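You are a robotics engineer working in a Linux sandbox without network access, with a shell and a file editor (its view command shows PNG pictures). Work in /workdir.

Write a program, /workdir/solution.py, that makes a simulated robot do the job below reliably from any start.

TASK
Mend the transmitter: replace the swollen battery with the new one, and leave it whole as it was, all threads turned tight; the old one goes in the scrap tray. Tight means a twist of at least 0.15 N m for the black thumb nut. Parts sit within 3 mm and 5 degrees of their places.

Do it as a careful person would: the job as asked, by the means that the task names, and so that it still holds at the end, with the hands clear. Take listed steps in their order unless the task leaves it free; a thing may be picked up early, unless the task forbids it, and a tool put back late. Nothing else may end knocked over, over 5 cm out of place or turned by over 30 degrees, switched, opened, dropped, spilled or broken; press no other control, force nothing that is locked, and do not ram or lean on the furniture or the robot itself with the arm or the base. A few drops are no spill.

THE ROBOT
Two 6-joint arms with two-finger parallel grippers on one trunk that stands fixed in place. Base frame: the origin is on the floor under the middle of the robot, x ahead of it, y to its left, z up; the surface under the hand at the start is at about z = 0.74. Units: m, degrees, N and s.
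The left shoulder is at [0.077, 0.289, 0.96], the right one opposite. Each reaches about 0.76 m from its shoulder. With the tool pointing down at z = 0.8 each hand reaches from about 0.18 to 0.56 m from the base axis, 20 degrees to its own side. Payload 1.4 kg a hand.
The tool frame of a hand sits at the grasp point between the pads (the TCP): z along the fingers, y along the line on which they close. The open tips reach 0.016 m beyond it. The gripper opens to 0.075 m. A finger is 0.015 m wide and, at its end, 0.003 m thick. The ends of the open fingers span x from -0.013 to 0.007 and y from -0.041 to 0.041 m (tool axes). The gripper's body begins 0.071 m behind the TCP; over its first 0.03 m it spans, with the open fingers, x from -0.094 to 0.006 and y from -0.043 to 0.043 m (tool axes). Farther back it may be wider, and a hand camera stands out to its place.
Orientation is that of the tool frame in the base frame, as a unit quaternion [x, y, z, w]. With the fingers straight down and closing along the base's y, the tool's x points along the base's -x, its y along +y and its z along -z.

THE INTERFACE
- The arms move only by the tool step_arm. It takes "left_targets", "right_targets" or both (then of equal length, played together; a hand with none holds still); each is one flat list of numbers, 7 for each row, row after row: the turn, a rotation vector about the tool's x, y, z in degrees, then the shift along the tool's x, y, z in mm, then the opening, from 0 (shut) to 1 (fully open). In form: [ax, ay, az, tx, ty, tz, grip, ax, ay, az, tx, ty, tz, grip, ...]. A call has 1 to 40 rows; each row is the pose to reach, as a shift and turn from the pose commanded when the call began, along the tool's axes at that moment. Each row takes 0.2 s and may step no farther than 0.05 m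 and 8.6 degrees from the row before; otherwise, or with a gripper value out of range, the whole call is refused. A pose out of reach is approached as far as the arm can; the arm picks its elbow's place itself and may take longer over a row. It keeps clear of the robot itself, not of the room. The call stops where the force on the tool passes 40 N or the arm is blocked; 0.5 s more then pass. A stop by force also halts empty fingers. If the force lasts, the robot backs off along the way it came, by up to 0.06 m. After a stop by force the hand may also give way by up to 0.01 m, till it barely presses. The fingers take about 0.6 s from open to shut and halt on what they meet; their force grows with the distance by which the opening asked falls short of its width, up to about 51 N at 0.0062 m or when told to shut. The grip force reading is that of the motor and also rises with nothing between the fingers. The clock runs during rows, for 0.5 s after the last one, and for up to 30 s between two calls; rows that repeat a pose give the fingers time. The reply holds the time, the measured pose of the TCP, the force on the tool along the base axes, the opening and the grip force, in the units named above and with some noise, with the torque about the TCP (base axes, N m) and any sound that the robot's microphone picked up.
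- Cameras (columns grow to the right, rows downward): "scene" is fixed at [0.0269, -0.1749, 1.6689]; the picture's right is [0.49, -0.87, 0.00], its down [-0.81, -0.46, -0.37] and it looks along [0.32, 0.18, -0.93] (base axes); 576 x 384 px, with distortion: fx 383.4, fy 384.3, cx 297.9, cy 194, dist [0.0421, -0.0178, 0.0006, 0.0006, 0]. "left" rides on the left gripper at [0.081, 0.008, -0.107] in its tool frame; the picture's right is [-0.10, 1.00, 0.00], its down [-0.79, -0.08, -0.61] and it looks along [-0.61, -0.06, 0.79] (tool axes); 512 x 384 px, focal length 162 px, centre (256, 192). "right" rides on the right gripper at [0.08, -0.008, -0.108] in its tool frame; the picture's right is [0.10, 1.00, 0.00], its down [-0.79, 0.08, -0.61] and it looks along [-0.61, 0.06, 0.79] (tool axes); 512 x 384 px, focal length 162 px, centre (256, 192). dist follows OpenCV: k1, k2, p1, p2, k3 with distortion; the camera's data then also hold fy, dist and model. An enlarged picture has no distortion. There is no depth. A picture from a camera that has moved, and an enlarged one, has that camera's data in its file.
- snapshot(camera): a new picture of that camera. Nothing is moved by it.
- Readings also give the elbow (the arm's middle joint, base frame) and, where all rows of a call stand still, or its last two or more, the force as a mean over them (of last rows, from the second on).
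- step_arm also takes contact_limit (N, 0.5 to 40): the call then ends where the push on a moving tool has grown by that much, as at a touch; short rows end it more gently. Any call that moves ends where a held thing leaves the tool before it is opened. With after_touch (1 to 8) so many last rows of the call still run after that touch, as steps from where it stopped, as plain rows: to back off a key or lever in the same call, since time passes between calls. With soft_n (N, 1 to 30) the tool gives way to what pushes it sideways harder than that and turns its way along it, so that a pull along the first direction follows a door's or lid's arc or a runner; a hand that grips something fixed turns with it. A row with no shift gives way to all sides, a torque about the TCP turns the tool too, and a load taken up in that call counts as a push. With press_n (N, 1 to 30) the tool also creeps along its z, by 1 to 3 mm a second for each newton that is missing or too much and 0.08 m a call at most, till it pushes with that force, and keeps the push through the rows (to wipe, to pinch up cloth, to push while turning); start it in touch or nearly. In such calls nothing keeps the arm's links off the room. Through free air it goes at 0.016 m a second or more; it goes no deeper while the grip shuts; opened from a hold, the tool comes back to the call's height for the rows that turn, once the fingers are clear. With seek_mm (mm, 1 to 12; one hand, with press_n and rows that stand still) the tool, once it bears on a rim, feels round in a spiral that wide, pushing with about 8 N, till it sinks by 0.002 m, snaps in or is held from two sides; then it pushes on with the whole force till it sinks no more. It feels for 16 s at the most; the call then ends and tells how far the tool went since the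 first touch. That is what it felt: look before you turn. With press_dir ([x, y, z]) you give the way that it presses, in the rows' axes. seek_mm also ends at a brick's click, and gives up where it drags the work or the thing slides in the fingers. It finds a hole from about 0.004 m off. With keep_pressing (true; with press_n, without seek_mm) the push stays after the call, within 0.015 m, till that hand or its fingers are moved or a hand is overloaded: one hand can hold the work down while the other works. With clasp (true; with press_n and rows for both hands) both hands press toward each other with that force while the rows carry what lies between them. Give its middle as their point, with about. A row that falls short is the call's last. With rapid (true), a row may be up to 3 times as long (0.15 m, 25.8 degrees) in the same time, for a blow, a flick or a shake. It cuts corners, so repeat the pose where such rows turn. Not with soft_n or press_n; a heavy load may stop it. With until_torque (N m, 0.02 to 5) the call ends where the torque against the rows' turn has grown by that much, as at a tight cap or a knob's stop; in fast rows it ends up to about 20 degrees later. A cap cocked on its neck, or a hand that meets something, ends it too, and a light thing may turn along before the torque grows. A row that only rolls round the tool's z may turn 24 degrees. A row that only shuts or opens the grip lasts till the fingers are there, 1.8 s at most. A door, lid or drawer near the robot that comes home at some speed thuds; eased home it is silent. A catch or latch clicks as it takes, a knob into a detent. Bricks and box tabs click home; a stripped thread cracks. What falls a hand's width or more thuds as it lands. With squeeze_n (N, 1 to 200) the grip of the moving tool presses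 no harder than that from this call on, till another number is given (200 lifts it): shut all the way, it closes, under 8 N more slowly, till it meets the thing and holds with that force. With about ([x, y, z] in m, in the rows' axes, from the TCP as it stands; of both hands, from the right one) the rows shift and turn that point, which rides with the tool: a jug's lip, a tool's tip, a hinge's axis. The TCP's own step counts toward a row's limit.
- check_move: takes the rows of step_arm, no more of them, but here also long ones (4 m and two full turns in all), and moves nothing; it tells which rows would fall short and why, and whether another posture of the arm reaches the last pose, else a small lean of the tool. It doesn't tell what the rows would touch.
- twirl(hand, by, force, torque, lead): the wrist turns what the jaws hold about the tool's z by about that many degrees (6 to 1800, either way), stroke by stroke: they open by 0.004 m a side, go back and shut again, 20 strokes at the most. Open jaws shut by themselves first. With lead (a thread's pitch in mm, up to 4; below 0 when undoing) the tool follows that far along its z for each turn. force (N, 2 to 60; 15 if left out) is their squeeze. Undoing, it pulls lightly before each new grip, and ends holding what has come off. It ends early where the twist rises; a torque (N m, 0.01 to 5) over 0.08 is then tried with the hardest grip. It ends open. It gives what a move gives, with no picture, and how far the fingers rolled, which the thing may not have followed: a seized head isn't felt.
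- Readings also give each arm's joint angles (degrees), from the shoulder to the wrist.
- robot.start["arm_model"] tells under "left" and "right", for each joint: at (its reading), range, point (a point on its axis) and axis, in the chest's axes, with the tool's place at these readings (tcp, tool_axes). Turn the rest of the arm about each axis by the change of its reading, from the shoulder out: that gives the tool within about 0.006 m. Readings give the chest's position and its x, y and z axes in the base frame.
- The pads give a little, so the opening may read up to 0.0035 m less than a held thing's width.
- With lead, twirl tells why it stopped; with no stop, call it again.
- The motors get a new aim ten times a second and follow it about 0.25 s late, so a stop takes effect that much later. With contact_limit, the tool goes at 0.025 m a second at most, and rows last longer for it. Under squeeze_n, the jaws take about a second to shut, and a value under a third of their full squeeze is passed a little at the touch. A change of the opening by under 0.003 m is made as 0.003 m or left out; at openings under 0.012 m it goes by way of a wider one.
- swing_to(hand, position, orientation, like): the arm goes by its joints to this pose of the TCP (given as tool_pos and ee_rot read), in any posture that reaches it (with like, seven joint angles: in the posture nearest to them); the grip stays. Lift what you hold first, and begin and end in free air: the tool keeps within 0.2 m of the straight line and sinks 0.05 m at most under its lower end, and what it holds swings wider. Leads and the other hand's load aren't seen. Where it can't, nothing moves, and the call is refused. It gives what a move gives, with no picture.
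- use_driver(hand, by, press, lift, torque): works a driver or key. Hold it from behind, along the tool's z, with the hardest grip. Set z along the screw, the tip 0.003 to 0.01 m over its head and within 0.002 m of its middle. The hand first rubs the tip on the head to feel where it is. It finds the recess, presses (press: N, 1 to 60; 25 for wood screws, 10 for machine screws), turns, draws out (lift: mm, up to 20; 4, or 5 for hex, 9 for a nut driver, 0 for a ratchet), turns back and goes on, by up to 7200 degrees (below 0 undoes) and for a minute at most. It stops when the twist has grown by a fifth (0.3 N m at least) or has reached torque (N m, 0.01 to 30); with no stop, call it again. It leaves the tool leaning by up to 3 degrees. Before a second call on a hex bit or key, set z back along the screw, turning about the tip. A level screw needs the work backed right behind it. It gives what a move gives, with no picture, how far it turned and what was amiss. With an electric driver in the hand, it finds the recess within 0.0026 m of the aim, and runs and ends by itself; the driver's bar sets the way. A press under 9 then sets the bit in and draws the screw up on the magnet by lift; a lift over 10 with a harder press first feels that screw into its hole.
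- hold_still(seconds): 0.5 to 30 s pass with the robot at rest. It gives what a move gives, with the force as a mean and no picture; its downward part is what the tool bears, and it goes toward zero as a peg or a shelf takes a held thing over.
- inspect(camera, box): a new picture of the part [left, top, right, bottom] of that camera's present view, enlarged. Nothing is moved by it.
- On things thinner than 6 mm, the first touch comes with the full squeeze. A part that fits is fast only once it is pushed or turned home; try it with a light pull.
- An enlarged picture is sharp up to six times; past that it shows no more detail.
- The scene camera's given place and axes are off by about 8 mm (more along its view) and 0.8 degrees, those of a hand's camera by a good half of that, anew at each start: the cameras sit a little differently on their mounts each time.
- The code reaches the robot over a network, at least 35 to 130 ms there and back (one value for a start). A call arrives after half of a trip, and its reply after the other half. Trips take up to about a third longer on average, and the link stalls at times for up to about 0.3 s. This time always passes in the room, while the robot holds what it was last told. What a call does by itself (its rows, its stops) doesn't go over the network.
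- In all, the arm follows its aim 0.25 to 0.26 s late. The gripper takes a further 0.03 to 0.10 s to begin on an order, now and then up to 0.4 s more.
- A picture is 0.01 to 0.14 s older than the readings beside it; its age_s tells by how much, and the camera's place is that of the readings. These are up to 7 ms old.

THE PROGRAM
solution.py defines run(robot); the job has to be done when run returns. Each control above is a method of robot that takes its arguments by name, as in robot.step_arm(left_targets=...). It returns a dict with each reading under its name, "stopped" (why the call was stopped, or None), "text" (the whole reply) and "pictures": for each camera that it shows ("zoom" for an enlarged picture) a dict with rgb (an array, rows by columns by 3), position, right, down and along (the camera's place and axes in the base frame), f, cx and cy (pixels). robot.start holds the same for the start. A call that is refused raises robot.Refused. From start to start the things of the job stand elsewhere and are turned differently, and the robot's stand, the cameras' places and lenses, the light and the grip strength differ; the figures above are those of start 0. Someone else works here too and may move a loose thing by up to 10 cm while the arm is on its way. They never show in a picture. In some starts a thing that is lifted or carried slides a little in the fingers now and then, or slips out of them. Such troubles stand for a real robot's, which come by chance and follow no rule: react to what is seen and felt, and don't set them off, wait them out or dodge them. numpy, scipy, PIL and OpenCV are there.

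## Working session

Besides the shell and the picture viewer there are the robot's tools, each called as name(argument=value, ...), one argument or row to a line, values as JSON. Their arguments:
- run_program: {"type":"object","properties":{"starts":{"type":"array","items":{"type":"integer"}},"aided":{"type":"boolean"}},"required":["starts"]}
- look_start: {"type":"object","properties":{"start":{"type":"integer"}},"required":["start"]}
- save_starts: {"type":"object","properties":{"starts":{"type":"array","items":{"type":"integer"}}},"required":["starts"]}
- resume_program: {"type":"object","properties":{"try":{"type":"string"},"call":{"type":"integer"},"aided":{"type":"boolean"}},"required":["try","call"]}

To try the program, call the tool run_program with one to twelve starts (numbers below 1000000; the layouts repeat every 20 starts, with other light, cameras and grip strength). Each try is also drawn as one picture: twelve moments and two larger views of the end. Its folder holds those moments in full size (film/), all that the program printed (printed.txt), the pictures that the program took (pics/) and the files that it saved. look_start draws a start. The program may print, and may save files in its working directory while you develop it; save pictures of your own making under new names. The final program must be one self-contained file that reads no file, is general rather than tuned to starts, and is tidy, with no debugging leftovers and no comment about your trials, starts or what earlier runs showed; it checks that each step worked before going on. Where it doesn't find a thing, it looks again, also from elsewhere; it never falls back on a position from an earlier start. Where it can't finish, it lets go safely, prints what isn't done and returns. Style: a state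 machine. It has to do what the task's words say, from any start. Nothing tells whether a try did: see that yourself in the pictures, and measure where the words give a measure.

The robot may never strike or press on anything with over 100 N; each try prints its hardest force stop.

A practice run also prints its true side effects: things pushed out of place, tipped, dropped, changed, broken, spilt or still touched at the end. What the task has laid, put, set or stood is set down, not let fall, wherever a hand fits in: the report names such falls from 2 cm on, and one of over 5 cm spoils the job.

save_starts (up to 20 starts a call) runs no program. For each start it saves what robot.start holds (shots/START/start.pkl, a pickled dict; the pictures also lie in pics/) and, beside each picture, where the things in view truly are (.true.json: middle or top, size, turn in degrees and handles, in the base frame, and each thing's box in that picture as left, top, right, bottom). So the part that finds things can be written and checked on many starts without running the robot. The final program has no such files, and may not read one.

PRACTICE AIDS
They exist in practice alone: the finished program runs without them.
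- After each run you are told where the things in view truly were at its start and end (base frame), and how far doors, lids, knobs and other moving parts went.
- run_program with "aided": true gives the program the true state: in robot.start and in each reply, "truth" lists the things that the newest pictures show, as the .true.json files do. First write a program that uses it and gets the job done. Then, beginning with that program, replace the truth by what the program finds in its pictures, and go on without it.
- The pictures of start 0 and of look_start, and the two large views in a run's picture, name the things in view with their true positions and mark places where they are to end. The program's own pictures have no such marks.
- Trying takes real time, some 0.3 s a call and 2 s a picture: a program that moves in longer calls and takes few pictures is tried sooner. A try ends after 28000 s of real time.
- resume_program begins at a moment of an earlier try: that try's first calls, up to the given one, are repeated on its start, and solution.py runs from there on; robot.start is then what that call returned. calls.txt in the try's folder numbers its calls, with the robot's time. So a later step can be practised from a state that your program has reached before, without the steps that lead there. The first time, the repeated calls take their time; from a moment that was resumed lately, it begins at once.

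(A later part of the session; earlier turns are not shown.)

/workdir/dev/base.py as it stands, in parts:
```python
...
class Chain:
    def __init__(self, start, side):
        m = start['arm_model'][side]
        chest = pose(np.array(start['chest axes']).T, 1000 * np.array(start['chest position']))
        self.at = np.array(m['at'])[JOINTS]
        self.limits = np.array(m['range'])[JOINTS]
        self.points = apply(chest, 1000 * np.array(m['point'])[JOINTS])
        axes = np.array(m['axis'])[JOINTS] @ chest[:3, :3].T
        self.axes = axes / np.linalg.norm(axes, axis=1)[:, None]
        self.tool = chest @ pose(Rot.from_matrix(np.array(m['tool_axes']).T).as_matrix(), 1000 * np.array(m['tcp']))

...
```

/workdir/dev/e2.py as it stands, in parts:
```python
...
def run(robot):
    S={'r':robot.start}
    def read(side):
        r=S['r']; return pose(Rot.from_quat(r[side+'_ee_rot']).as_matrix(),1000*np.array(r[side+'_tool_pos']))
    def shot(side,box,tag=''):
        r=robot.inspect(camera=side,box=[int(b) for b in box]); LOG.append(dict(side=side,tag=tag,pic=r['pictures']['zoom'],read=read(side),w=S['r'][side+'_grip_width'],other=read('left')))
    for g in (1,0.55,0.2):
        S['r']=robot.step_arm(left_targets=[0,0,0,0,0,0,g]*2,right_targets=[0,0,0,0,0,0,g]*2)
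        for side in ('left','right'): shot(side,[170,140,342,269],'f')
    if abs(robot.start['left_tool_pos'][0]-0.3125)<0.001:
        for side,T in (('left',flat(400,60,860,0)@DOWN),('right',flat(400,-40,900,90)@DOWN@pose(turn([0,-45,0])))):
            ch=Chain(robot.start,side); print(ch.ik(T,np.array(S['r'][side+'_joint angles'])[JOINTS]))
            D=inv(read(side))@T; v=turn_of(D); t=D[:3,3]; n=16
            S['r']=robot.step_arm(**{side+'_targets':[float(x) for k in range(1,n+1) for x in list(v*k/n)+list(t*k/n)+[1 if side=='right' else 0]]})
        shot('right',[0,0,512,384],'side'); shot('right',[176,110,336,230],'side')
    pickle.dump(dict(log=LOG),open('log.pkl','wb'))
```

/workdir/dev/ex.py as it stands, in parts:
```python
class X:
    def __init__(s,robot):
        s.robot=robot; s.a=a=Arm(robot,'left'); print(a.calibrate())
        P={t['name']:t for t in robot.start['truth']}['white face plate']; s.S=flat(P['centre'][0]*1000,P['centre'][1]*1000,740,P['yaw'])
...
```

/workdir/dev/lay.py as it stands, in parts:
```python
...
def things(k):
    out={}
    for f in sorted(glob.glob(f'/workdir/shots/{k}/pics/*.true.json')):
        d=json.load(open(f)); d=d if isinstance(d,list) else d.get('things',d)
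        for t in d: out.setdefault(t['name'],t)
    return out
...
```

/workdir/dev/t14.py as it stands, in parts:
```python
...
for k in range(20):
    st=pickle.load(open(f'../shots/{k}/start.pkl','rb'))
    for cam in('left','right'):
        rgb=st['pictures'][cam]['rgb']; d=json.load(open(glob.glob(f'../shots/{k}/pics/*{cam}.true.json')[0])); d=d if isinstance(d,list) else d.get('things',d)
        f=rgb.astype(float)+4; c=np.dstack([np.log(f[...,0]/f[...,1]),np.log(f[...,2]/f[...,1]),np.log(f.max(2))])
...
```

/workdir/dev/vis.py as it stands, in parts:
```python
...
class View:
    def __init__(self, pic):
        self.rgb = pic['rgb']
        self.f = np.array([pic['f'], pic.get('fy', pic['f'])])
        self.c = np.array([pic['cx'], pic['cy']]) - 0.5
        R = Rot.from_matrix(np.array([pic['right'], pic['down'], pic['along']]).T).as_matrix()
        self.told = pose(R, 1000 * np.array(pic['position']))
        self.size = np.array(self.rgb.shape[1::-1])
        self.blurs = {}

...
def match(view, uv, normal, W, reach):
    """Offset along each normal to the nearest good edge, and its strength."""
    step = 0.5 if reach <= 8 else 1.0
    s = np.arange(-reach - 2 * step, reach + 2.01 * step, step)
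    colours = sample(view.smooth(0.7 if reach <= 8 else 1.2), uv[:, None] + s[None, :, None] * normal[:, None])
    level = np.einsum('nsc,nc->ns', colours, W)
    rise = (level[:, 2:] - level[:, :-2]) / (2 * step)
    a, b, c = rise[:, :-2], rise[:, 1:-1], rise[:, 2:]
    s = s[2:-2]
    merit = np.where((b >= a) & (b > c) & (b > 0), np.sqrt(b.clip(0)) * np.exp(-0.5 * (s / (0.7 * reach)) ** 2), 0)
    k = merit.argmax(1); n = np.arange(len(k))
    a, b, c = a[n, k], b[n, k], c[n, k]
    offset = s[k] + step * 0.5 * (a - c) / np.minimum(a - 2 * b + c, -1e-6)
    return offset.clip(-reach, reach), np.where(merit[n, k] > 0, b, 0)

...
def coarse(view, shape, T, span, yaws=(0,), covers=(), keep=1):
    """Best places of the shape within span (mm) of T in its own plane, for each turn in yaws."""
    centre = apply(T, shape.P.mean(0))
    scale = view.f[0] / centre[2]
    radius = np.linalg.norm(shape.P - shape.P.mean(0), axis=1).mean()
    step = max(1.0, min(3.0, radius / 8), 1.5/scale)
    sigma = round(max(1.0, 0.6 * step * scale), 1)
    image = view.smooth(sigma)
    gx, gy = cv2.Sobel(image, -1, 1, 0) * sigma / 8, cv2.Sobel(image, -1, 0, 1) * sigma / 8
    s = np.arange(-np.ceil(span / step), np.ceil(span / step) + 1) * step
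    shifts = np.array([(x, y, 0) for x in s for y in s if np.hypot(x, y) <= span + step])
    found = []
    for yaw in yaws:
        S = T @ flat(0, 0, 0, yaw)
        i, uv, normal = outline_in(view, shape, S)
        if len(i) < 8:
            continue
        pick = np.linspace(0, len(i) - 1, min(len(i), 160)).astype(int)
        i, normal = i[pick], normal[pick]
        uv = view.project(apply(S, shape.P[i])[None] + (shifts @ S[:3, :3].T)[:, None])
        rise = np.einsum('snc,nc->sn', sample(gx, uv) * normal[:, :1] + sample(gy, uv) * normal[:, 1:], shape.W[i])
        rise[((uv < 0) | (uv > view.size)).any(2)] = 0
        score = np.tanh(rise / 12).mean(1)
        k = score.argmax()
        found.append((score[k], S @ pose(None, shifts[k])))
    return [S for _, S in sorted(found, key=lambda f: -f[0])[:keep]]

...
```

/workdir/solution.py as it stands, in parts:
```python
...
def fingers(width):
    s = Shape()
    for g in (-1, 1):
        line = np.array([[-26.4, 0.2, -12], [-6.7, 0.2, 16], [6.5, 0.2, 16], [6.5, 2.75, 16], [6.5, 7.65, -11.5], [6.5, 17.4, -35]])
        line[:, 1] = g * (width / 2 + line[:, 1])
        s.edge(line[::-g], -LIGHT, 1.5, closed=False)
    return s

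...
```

```bash
cd /workdir && mkdir -p old && cp dev/*.py old/
mkdir -p src && cd src && cat > geo.py <<'E'
"""Swap the battery of the transmitter.

Lengths are in mm, angles in degrees, poses are 4x4 matrices in the base frame. The frame of a
thing has its origin in the middle of its underside; on the transmitter, y points to the antennas.
The hand cameras measure every thing by fitting its edges. The job is the state machine in Job.
"""
import itertools

import cv2
import numpy as np
from scipy.spatial import ConvexHull
from scipy.spatial.transform import Rotation

TABLE = 740.0


class Trouble(Exception):
    """A step did not work."""


# ---------------------------------------------------------------- geometry

def pose(R=None, p=(0, 0, 0)):
    T = np.eye(4)
    if R is not None:
        T[:3, :3] = R
    T[:3, 3] = p
    return T


def inv(T):
    return pose(T[:3, :3].T, -T[:3, :3].T @ T[:3, 3])


def turn(vector):
    return cv2.Rodrigues(np.radians(np.asarray(vector, float)))[0]


def turn_of(T):
    return Rotation.from_matrix(T[:3, :3]).as_rotvec(degrees=True)


def flat(x, y, z, yaw=0.0):
    """A level pose, or a stack of them where the arguments are arrays."""
    x, y, z, yaw = np.broadcast_arrays(x, y, z, np.radians(yaw))
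    T = np.zeros(x.shape + (4, 4)) + np.eye(4)
    T[..., 0, 0] = T[..., 1, 1] = np.cos(yaw)
    T[..., 1, 0], T[..., 0, 1] = np.sin(yaw), -np.sin(yaw)
    T[..., :3, 3] = np.stack([x, y, z], -1)
    return T


def raised(T, height):
    return flat(0, 0, height) @ T


def yaw_of(T):
    return np.degrees(np.arctan2(T[1, 0], T[0, 0]))


def tilt_of(T):
    return np.degrees(np.arccos(np.clip(T[2, 2], -1, 1)))


def gap(A, B):
    """The distance of two poses along the table."""
    return np.linalg.norm(A[..., :2, 3] - B[..., :2, 3], axis=-1)


def apply(T, points):
    return np.asarray(points, float) @ np.swapaxes(T[..., :3, :3], -1, -2) + (T[:3, 3] if T.ndim == 2 else T[..., None, :3, 3])


def line(start, goal, step):
    """Poses from start to goal, at most step apart."""
    v, d = turn_of(goal @ inv(start)), goal[:3, 3] - start[:3, 3]
    n = int(np.ceil(max(1, np.linalg.norm(v) / 6.5, np.linalg.norm(d) / step)))
    return np.array([pose(turn(v * k) @ start[:3, :3], start[:3, 3] + d * k) for k in np.arange(1, n + 1) / n])


def box(x, y, w, h, r=0.0, n=3):
    """The outline of a rectangle whose corners are rounded with radius r."""
    corners = []
    for k, (sx, sy) in enumerate([(1, 1), (-1, 1), (-1, -1), (1, -1)]):
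        a = np.radians(90 * k + np.linspace(0, 90, n + 1 if r else 1))
        corners += list(np.c_[x + sx * (w / 2 - r) + r * np.cos(a), y + sy * (h / 2 - r) + r * np.sin(a)])
    return np.array(corners)


def disc(x, y, r, n=24):
    a = np.arange(n) * 2 * np.pi / n
    return np.c_[x + r * np.cos(a), y + r * np.sin(a)]


def at_height(outline, *heights):
    return np.vstack([np.c_[outline, np.full(len(outline), z)] for z in heights])


def solid(points):
    """The bounding planes of a convex body."""
    return np.unique(ConvexHull(points).equations.round(4), axis=0)


def hidden(planes, eye, points):
    """Whether the solid lies between the eye and each point."""
    start, slope = points @ planes[:, :3].T + planes[:, 3] + 0.15, (eye - points) @ planes[:, :3].T
    t = -start / np.where(slope == 0, 1e-9, slope)
    return np.where(slope < 0, t, 0.0).max(1).clip(0) < np.where(slope >= 0, t, 1.0).min(1).clip(None, 1)


DOWN = pose(turn([0, 180, 0]))
E
cat > see.py <<'E'
from geo import *


# ---------------------------------------------------------------- seeing

# Weights of red, green and blue under which the inside of an edge is brighter than its outside.
LIGHT = np.array([1, 1, 1]) / 3
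WHITE = np.array([0.7, 0.3, 0.0])
BLUE = np.array([0.0, -1.0, 0.72])
ORANGE = np.array([1.0, 0.0, -1.0])
GREEN = np.array([-0.5, 1.0, -0.5])
RED = np.array([1.0, -1.0, 0.0])
BEIGE = np.array([0.2, 0.8, -0.8])


class View:
    """A picture of a hand camera."""

    def __init__(self, picture):
        self.rgb, self.f = picture['rgb'], picture['f']
        self.centre = np.array([picture['cx'], picture['cy']]) - 0.5
        axes = np.array([picture['right'], picture['down'], picture['along']]).T
        self.told = pose(Rotation.from_matrix(axes).as_matrix(), 1000 * np.array(picture['position']))
        self.size = np.array(self.rgb.shape[1::-1])
        self.blurs = {}

    def smooth(self, sigma):
        if sigma not in self.blurs:
            self.blurs[sigma] = cv2.GaussianBlur(self.rgb.astype(np.float32), (0, 0), sigma)
        return self.blurs[sigma]

    def project(self, points):
        return points[..., :2] / np.maximum(points[..., 2:], 1.0) * self.f + self.centre

    def shows(self, points, covers=()):
        """Which points lie in the picture and behind none of the covers: pairs of solids and their pose."""
        uv = self.project(points)
        ok = (points[:, 2] > 20) & (uv > 3).all(1) & (uv < self.size - 4).all(1)
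        for solids, T in covers:
            back = inv(T)
            for planes in solids:
                ok[ok] = ~hidden(planes, back[:3, 3], apply(back, points[ok]))
        return ok

    def mask(self, colour):
        """The pixels of a named colour, told by the logarithms of their ratios."""
        r, g, b = np.log(self.smooth(0.6) + 4).transpose(2, 0, 1)
        warm, cold, bright = r - g, b - g, np.maximum(r, np.maximum(g, b))
        top = (warm < -0.13) & (cold > 0.08) & (cold < 0.42)
        bright -= np.median(bright[top]) if top.mean() > 0.05 else 5.1
        return {'table': top & (bright > -1.1),
                'white': (np.abs(warm) < 0.12) & (np.abs(cold) < 0.12) & (bright > -0.35),
                'orange': (warm > 0.3) & (warm < 0.95) & (cold < -0.45),
                'green': (warm < -0.15) & (cold < -0.1),
                'red': (warm > 0.6) & (cold > -0.35),
                'blue': (cold > 0.52) & (cold + warm > 0.1),
                'black': bright < -1.15}[colour]

    def blobs(self, colour):
        """The ray to each patch of a colour, and its area at unit distance."""
        _, _, stats, middles = cv2.connectedComponentsWithStats(self.mask(colour).astype(np.uint8))
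        return [(np.append((uv - self.centre) / self.f, 1), area / self.f ** 2)
                for uv, area in zip(middles[1:], stats[1:, 4]) if area >= 6]


def sample(image, uv):
    uv = uv.astype(np.float32)
    return cv2.remap(image, uv[..., 0], uv[..., 1], cv2.INTER_LINEAR, borderMode=cv2.BORDER_REPLICATE)


class Shape:
    """What a thing looks like: edge points, bodies that show a silhouette, and solids that hide."""

    def __init__(self):
        self.points, self.tangents, self.contrasts = np.zeros((3, 0, 3))
        self.bodies, self.solids = [], []

    def edge(self, corners, contrast, step=3.0, closed=True):
        for a, b in zip(corners, np.roll(corners, -1, 0) if closed else corners[1:]):
            length = np.linalg.norm(b - a)
            n = max(1, round(length / step))
            self.points = np.vstack([self.points, a + (b - a) * (np.arange(n)[:, None] + 0.5) / n])
            self.tangents = np.vstack([self.tangents, np.tile((b - a) / length, (n, 1))])
            self.contrasts = np.vstack([self.contrasts, np.tile(contrast, (n, 1))])
        return self

    def loop(self, outline, z, contrast, step=3.0):
        return self.edge(at_height(outline, z), contrast, step)

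    def body(self, corners, contrast, step=1.5):
        self.bodies.append((corners, contrast, step))
        return self

    def block(self, outline, bottom, top):
        self.solids.append(solid(at_height(outline, bottom, top)))
        return self

    def add(self, other, T):
        self.points = np.vstack([self.points, apply(T, other.points)])
        self.tangents = np.vstack([self.tangents, other.tangents @ T[:3, :3].T])
        self.contrasts = np.vstack([self.contrasts, other.contrasts])
        self.bodies += [(apply(T, corners), *rest) for corners, *rest in other.bodies]
        self.solids += [planes @ inv(T) for planes in other.solids]
        return self

    def seen_from(self, eye):
        """The shape with the silhouettes of its bodies turned into edges."""
        seen = Shape().add(self, np.eye(4))
        for corners, contrast, step in self.bodies:
            ahead = corners.mean(0) - eye
            right = np.cross(ahead, [0.01, 0.02, 1.0])
            rays = (corners - eye) @ np.array([right, np.cross(right, ahead), ahead]).T
            seen.edge(corners[ConvexHull(rays[:, :2] / rays[:, 2:]).vertices], contrast, step)
        return seen


def edges_in(view, shape, T, covers=()):
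    """The visible edge points of a shape at T: their indices, pixels and inward normals."""
    points = apply(T, shape.points)
    i = np.flatnonzero(view.shows(points, [(shape.solids, T), *covers]))
    uv = view.project(points[i])
    along = view.project(points[i] + 0.1 * shape.tangents[i] @ T[:3, :3].T) - uv
    return i, uv, np.c_[along[:, 1], -along[:, 0]] / (np.linalg.norm(along, axis=1)[:, None] + 1e-9)


def match(view, uv, normals, contrasts, reach):
    """The offset along each normal to the nearest good edge, and its strength."""
    step = 0.5 if reach <= 8 else 1.0
    s = np.arange(-reach - 2 * step, reach + 2.01 * step, step)
    colours = sample(view.smooth(0.7 if reach <= 8 else 1.2), uv[:, None] + s[None, :, None] * normals[:, None])
    level = np.einsum('nsc,nc->ns', colours, contrasts)
    rise = (level[:, 2:] - level[:, :-2]) / (2 * step)
    a, b, c, s = rise[:, :-2], rise[:, 1:-1], rise[:, 2:], s[2:-2]
    merit = np.where((b >= a) & (b > c), np.sqrt(b.clip(0)) * np.exp(-0.5 * (s / (0.7 * reach)) ** 2), 0)
    n, k = np.arange(len(uv)), merit.argmax(1)
    a, b, c = a[n, k], b[n, k], c[n, k]
    offset = s[k] + step * 0.5 * (a - c) / np.minimum(a - 2 * b + c, -1e-6)
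    return offset.clip(-reach, reach), np.where(merit[n, k] > 0, b, 0)


def fit(view, shape, start, covers, firm, reaches=(14, 10, 7, 5, 3, 3)):
    """The pose, in the camera's frame, that lays the shape on the picture's edges, and the share that fits.

    firm tells how firmly each shift and turn, in the shape's axes, is tied to the start."""
    T, firm = start, np.array(firm) + 1e-3
    for reach in reaches:
        i, uv, normals = edges_in(view, shape, T, covers)
        if len(i) < 8:
            return T, 0.0
        offset, strength = match(view, uv, normals, shape.contrasts[i], reach)
        found, trust = uv + offset[:, None] * normals, (strength / 4).clip(0, 1) ** 2
        for _ in range(5):
            P = apply(T, shape.points[i])
            error = ((found - view.project(P)) * normals).sum(1)
            slope = np.c_[normals, -(normals * P[:, :2]).sum(1) / P[:, 2]] * view.f / P[:, 2:] @ T[:3, :3]
            J = np.c_[slope, np.radians(np.cross(shape.points[i], slope))]
            weight = trust / (1 + (error / (0.25 * reach)) ** 2) ** 2
            back = inv(T) @ start
            d = np.linalg.solve(J.T @ (J * weight[:, None]) + np.diag(firm),
                                J.T @ (weight * error) + firm * np.r_[back[:3, 3], turn_of(back)])
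            T = T @ pose(turn(d[3:]), d[:3])
    return T, float(np.mean(trust * (np.abs(error) < 1.3)))


def scan(view, shape, T, span, yaws):
    """The likeliest poses of the shape within span of T in its own plane, turned by any of the yaws."""
    middle = shape.seen_from(inv(T)[:3, 3]).points
    scale = view.f / max(apply(T, middle.mean(0))[2], 20)
    step = max(1.0, min(3.0, np.linalg.norm(middle.std(0)) / 8), 1.5 / scale)
    sigma = round(max(1.0, 0.6 * step * scale), 1)
    gx, gy = (cv2.Sobel(view.smooth(sigma), -1, *d) * sigma / 8 for d in ((1, 0), (0, 1)))
    s = np.arange(-np.ceil(span / step), np.ceil(span / step) + 1) * step
    shifts = np.array([(x, y, 0) for x in s for y in s if np.hypot(x, y) <= span + step])
    found = []
    for yaw in yaws:
        S = T @ flat(0, 0, 0, yaw)
        seen = shape.seen_from(inv(S)[:3, 3])
        i, _, normals = edges_in(view, seen, S)
        if len(i) < 8:
            continue
        some = np.linspace(0, len(i) - 1, min(len(i), 160)).astype(int)
        i, normals = i[some], normals[some]
        uv = view.project(apply(S, seen.points[i]) + (shifts @ S[:3, :3].T)[:, None])
        rise = np.einsum('snc,nc->sn', sample(gx, uv) * normals[:, :1] + sample(gy, uv) * normals[:, 1:], seen.contrasts[i])
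        rise[((uv < 0) | (uv > view.size)).any(2)] = 0
        score = np.tanh(rise / 12).mean(1)
        found.append((score.max(), S @ pose(None, shifts[score.argmax()])))
    return [S for _, S in sorted(found, key=lambda f: -f[0])[:3]]


def locate(view, shape, guess, covers, firm, span=0, yaws=(0,)):
    """The best fit of the shape near a guess, and its quality."""
    best, starts = (guess, 0.0), scan(view, shape, guess, span, yaws) if span else [guess]
    for again in (False, True):
        for start in scan(view, shape, best[0], 8, (-3, 0, 3)) if again else starts:
            found = fit(view, shape.seen_from(inv(start)[:3, 3]), start, covers, firm)
            if found[1] > best[1] + 0.1 * again:
                best = found
            if best[1] > 0.8:
                return best
    return best
E
cat > arm.py <<'E'
from see import *


# ---------------------------------------------------------------- an arm

OPEN = 75.0
HAND = np.array([44.0, 0.0, 166.3])    # from the wrist's centre to the TCP, in the tool's axes
WRIST, UPPER_ARM, FOREARM, SHOULDER = 74.0, 264.0, 252.24, 20.0
LOWEST = np.array([-140, -88, 0, -88, -88, -118])
HIGHEST = np.array([140, 118, 161, 88, 88, 118])
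STIFFNESS = np.array([80, 80, 80, 10, 10, 10])    # N m per radian
FRICTION = np.array([0.22, 0.65, 0.48, 0.36, 0.3, 0.38])    # how far an aim must lead a joint to move it
SUBSETS = np.array(list(itertools.product((False, True), repeat=6)))


def finger_shape(width):
    shape = Shape()
    for side in (-1, 1):
        corners = np.array([[-26.4, 0.2, -12], [-6.7, 0.2, 16], [6.5, 0.2, 16], [6.5, 2.75, 16], [6.5, 7.65, -11.5], [6.5, 17.4, -35]])
        corners[:, 1] = side * (width / 2 + corners[:, 1])
        shape.edge(corners[::-side], -LIGHT, 1.5, closed=False)
    return shape


def hand_solids(width):
    solids = [solid(at_height(box(-44, 0, 104, 130), -200, -66))]
    for side in (-1, 1):
        for levels in (((17, -7.5, 3.6), (-11.5, -28, 8.5)), ((-11.5, -28, 8.5), (-70, -85, 34))):
            solids.append(solid([(x, side * (width / 2 + y), z) for z, back, thick in levels for x in (back, 7.3) for y in (-0.6, thick)]))
    return solids


def hand_points(width):
    """The points of fingers, body and camera that would touch something first."""
    half = [(0, width / 2 + 3, 16), (6.5, width / 2 + 8, -12), (-27, width / 2 + 8, -12), (-55, width / 2 + 15, -42),
            (6, 45, -68), (-94, 45, -71), (-100, 45, -150), (85, 25, -85), (105, 25, -110)]
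    return np.array([(x, side * y, z) for x, y, z in half for side in (-1, 1)])


class Arm:
    """One arm with its camera.

    Its joints are the base's turn, shoulder, elbow, and the wrist's pitch, swing and roll. `read` is
    the tool's pose by the motors, `tool` the same corrected by what the camera saw. The aims sent to
    the motors lead each joint by its friction, which is learnt on the way."""

    def __init__(self, robot, side):
        self.robot, self.side = robot, side
        points = np.array(robot.start['arm_model'][side]['point']) + robot.start['chest position']
        self.base = 1000 * np.append(points[0, :2], points[1, 2])
        self.lean, self.lift = np.eye(3), 0.0
        self.band = np.array([-FRICTION, FRICTION])
        self.grip, self.load, self.held = OPEN, None, None
        self.note(robot.start)
        self.aim = self.q
        self.mount = inv(self.read) @ View(robot.start['pictures'][side]).told

    def note(self, reply):
        self.reply = reply
        self.read = pose(Rotation.from_quat(reply[self.side + '_ee_rot']).as_matrix(), 1000 * np.array(reply[self.side + '_tool_pos']))
        self.q = self.inverse(self.read, exact=False)
        self.width = 1000 * reply[self.side + '_grip_width']

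    # Kinematics.

    def forward(self, q):
        base, shoulder, elbow, pitch, swing, roll = q
        angles = np.array([shoulder, shoulder + elbow, shoulder + elbow + pitch - 166.24])
        lengths, a = np.array([UPPER_ARM, FOREARM, -WRIST]), np.radians(angles)
        wrist = pose(turn([0, angles[2], 0]) @ turn([swing, 0, 0]) @ turn([0, 0, roll]), (SHOULDER + lengths @ np.sin(a), 0, lengths @ np.cos(a)))
        return flat(*self.base, base) @ wrist @ DOWN @ pose(None, HAND)

    def inverse(self, T, exact=True):
        """The joints for a pose or a stack of poses; the elbow is negative where it is out of reach."""
        w = T[..., :3, 3] - T[..., :3, :3] @ HAND - self.base
        base = np.arctan2(w[..., 1], w[..., 0])
        R = (flat(0, 0, 0, -np.degrees(base)) @ T @ DOWN)[..., :3, :3]
        pitch = np.arctan2(R[..., 0, 2], R[..., 2, 2])
        x, z = np.hypot(w[..., 0], w[..., 1]) - SHOULDER + WRIST * np.sin(pitch), w[..., 2] + WRIST * np.cos(pitch)
        cosine = (x ** 2 + z ** 2 - UPPER_ARM ** 2 - FOREARM ** 2) / (2 * UPPER_ARM * FOREARM)
        elbow = np.arccos(cosine.clip(-1, 1)) - exact * (cosine - 1).clip(0)
        shoulder = np.arctan2(x, z) - np.arctan2(FOREARM * np.sin(elbow), UPPER_ARM + FOREARM * np.cos(elbow))
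        return np.degrees(np.stack([base, shoulder, elbow, pitch - shoulder - elbow + np.radians(166.24),
                                    -np.arcsin(R[..., 1, 2].clip(-1, 1)), np.arctan2(R[..., 1, 0], R[..., 1, 1])], -1))

    def jacobian(self, q):
        T = self.forward(q)
        moved = [self.forward(q + 0.01 * d) for d in np.eye(6)]
        return 100 * np.array([np.r_[M[:3, 3] - T[:3, 3], turn_of(M @ inv(T))] for M in moved]).T

    def bearing(self, T):
        return np.degrees(np.arctan2(T[..., 1, 3] - self.base[1], T[..., 0, 3] - self.base[0]))

    def leaning(self, T):
        """The turn by which the tool truly differs from its reading at T."""
        R = flat(0, 0, 0, self.bearing(T))[..., :3, :3]
        return R @ self.lean @ np.swapaxes(R, -1, -2)

    def true(self, read):
        return pose(self.leaning(read) @ read[:3, :3], read[:3, 3] + (0, 0, self.lift))

    @property
    def tool(self):
        return self.true(self.read)

    @property
    def eye(self):
        return self.tool @ self.mount

    def joints_for(self, T):
        read = raised(T, -self.lift)
        read[..., :3, :3] = np.swapaxes(self.leaning(T), -1, -2) @ T[..., :3, :3]
        return self.inverse(read)

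    def spare(self, T):
        """How far the joints are from their ends at T; a stretched elbow counts as one."""
        q = self.joints_for(T)
        return np.minimum((q - LOWEST) * (1, 1, 0.3, 1, 1, 1), HIGHEST - q).min(-1)

    def level(self, seen, height):
        """Correct lean and lift from a level thing at that height, seen at this pose by the camera."""
        R = turn([0, 0, self.bearing(self.read)])
        self.lean = R.T @ turn(np.degrees(np.cross((self.eye @ seen)[:3, 2], [0, 0, 1]))) @ R @ self.lean
        self.lift += height - (self.eye @ seen)[2, 3]

    # Motion.

    def send(self, aims, grips=None, **options):
        """Play joint aims, a row for each or more where they lie far apart. False if it was stopped."""
        rows, last, pace = [], self.aim, 3 if options.get('rapid') else 1
        for q, grip in zip(aims, grips or [self.grip] * len(aims)):
            q = q.clip(LOWEST + (1, 1, 3, 1, 1, 1), HIGHEST - 1)
            D = inv(self.forward(last)) @ self.forward(q)
            n = int(max(np.linalg.norm(turn_of(D)) / 8.2, np.linalg.norm(D[:3, 3]) / 46) / pace) + 1
            rows += [(last + (q - last) * k / n, grip) for k in range(1, n + 1)]
            last = q
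        for k in range(0, len(rows), 40):
            origin, numbers = inv(self.forward(self.aim)), []
            for self.aim, self.grip in rows[k:k + 40]:
                D = origin @ self.forward(self.aim)
                numbers += [float(x) for x in (*turn_of(D), *D[:3, 3], self.grip / OPEN)]
            self.note(self.robot.step_arm(**{self.side + '_targets': numbers}, **options))
            trace_move(self)
            if self.reply['stopped'] or 'out of reach' in self.reply['text']:
                self.aim = self.q
                return False
        return True

    def aims_for(self, route, push=None):
        """Aims that take the joints along the route while the tool pushes with that force and torque."""
        q, lead, aims = self.q, (self.aim - self.q).clip(*self.band), []
        for goal in route:
            lead = np.where(goal - q > 0.015, self.band[1], np.where(goal - q < -0.015, self.band[0], lead))
            torque = 0 if push is None else self.jacobian(goal).T @ (np.array(push) * ([0.18 / np.pi] * 3 + [1] * 3))
            q = goal
            aims.append(q + lead + np.degrees(torque / STIFFNESS))
        return aims

    def route(self, poses):
        if self.spare(poses).min() < 0.5:
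            raise Trouble(f'the {self.side} arm cannot reach {poses[-1][:3, 3].round()}')
        return list(self.joints_for(poses))

    def go(self, route, learn=0.0, push=None, **options):
        start, aims = self.q, self.aims_for(route, push)
        whole = self.send(aims + aims[-1:] * (learn > 0), **options)
        if self.load and self.width < self.load.width_in_hand - 2.5:
            raise Dropped(f'the {self.load.name} has left the fingers')
        if not whole:
            raise Trouble(f'the {self.side} arm was stopped: {self.reply["stopped"]}')
        last = route[-1] - ([start] + route)[-2]
        for edge, way in zip(self.band, (-1, 1)):
            lead = way * (way * (self.aim - self.q)).clip(-0.5 * FRICTION, 3 * FRICTION)
            edge += learn * (way * last > 0.015) * (lead - edge)
        self.band[1] = np.maximum(self.band[1], self.band[0] + 0.4 * FRICTION)

    def move(self, goal, step=20.0, **options):
        self.go(self.route(line(self.tool, goal, step)), **options)

    def nudge(self, goal, learn=0.9):
        """A fine move. Each joint that moves adds an error, more so when it turns back: use the best few."""
        weights = np.array([1, 1, 0.6, 0.7, 0.7, 1.1])
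        J = self.jacobian(self.q) * weights[:, None]
        wanted = J @ (self.route(goal[None])[0] - self.q)
        lead, options = self.aim - self.q - self.band.mean(0), []
        for subset in SUBSETS:
            d = np.linalg.lstsq(J * subset + 0.0, wanted, rcond=1e-4)[0] * subset
            scatter = np.linalg.norm(J, axis=0) * FRICTION * np.where(d * lead > 0, 0.06, 0.2) * subset
            options.append((np.sum((J @ d - wanted) ** 2) + np.sum(scatter ** 2) + 0.3 * np.sum(d.clip(-1, 1) ** 2), d))
        d = min(options, key=lambda option: option[0])[1]
        if d.any():
            self.go([self.q + d / 2, self.q + d], learn)
        return d.any()

    def settle(self, goal, within=0.8):
        for _ in range(4):
            if np.linalg.norm((goal[:3, 3] - self.tool[:3, 3]) * (1, 1, 0.7)) < within and np.linalg.norm(turn_of(goal @ inv(self.tool))) < 1.2 * within:
                return
            if not self.nudge(goal):
                return

    def travel(self, goal, height):
        """Go to the goal by way of that height, swinging by the joints."""
        ends = [self.within_reach(raised(T, max(0, height - T[2, 3]))) for T in (self.tool, goal)]
        step = 28 if self.load else 42
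        route = self.route(line(self.tool, ends[0], step)) if height > self.tool[2, 3] + 1 else []
        a, b = (route or [self.q])[-1], self.joints_for(ends[1])
        n = int(max(np.abs(b - a).max() / 7.5, np.linalg.norm((ends[1] - ends[0])[:3, 3]) / step)) + 2
        for k in np.linspace(0, 1, n + 1)[1:]:
            T = self.true(self.forward(a + (b - a) * (k - np.sin(2 * np.pi * k) / 12)))
            route.append(self.joints_for(self.within_reach(raised(T, max(0, height - T[2, 3])))))
        self.go(route + (self.route(line(ends[1], goal, step / 2)) if not np.allclose(ends[1], goal) else []), learn=0.3)

    def within_reach(self, T):
        """The pose, drawn in towards the arm's base as far as needed."""
        inward = np.append((self.base - T[:3, 3])[:2], 0)
        for k in np.arange(0, 0.4, 0.005):
            if self.joints_for(pose(None, k * inward) @ T)[2] > 10:
                break
        return pose(None, k * inward) @ T

    def touch_down(self, most):
        """Sink in small steps till the tool is borne. False if it meets nothing within that depth."""
        for _ in range(int(most / 3) + 1):
            before, aim = self.read[2, 3], self.aim
            step = self.inverse(raised(self.read, -3)) - self.q
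            lead = np.where(step > 0.015, np.maximum(aim - self.q, self.band[1]), np.where(step < -0.015, np.minimum(aim - self.q, self.band[0]), aim - self.q))
            if not self.send([self.q + lead + step]):
                raise Trouble(f'the {self.side} arm was stopped: {self.reply["stopped"]}')
            if before - self.read[2, 3] < 0.9:
                return True
        return False

    def jaws(self, width, squeeze=200):
        """Open or shut the fingers, with the arm at ease."""
        self.send([self.q + (self.aim - self.q).clip(*self.band)], [width], squeeze_n=squeeze)

    # The camera.

    def picture(self, points=None, margin=10):
        """The whole view, or the part that holds these points enlarged."""
        if points is None:
            return View(self.robot.snapshot(camera=self.side)['pictures'][self.side])
        P = apply(inv(self.eye), points)
        uv = P[:, :2] / np.maximum(P[:, 2:], 20) * 162 + (256, 192)
        low, high = (uv.min(0) - margin).clip(0, (512, 384)), (uv.max(0) + margin).clip(0, (512, 384))
        half = min(256, max((high[0] - low[0]) / 2, (high[1] - low[1]) * 2 / 3, 44)) * np.array([1, 0.75])
        middle = ((low + high) / 2).clip(half, (512, 384) - half)
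        corners = [int(round(x)) for x in (*(middle - half), *(middle + half))]
        return View(self.robot.inspect(camera=self.side, box=corners)['pictures']['zoom'])

    def covers(self):
        """What hides things from the camera: the hand and its load."""
        back = inv(self.mount)
        return [(hand_solids(self.width), back)] + ([(self.load.cover, back @ self.held)] if self.load else [])

    def calibrate(self):
        """Find where the camera truly sits from the outline of the fingers."""
        shape = finger_shape(self.width)
        view = self.picture(apply(self.tool, shape.points), 16)
        T, quality = fit(view, shape, inv(self.mount), (), (0.05, 0.05, 0.05, 30, 30, 30), (40, 30, 20, 14, 10, 7, 5, 3, 3))
        trace('calibrate', self.side, quality)
        if quality > 0.7:
            self.mount = inv(T)
        return quality > 0.7
E
sed -i 's/^class Trouble(Exception):\n//' geo.py
python3 - <<'E'
s=open('geo.py').read()
s=s.replace('''    """A step did not work."""
''','''    """A step did not work."""


class Dropped(Trouble):
    """A held thing has left the fingers."""
''')
open('geo.py','w').write(s)
import pickle,types
from arm import *
np.set_printoptions(precision=2,suppress=True,linewidth=200)
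for k,side in ((0,'left'),(7,'right')):
    st=pickle.load(open(f'../shots/{k}/start.pkl','rb')); a=Arm(types.SimpleNamespace(start=st),side)
    print(a.base,a.q,st[side+'_joint angles'],np.abs(a.forward(a.q)-a.read).max(),st['arm_model'][side]['range'])
q=np.array([20,30,70,40,-25,80.]); print(a.inverse(a.forward(q)), a.inverse(np.array([a.forward(q)]*2)).shape)
E
```

```text
[ 60.  300.1 960. ] [-33.26  19.42  72.06  75.85  -0.43  32.8 ] [33.2, 19.3, 0.0, 86.0, 75.7, 89.6, 32.8] 1.1368683772161603e-13 [[-148.0, 173.0], [-88.0, 118.0], [0.0, 0.0], [2.0, 175.0], [-88.0, 88.0], [2.0, 178.0], [-118.0, 118.0]]
[  60. -300.  960.] [ 50.53  29.95  56.57  79.5   -0.26 -50.3 ] [50.6, 29.9, 0.0, 70.5, 79.4, 90.3, 50.3] 5.684341886080802e-14 [[-148.0, 173.0], [-88.0, 118.0], [0.0, 0.0], [2.0, 175.0], [-88.0, 88.0], [2.0, 178.0], [-118.0, 118.0]]
[ 20.  30.  70.  40. -25.  80.] (2, 6)
```

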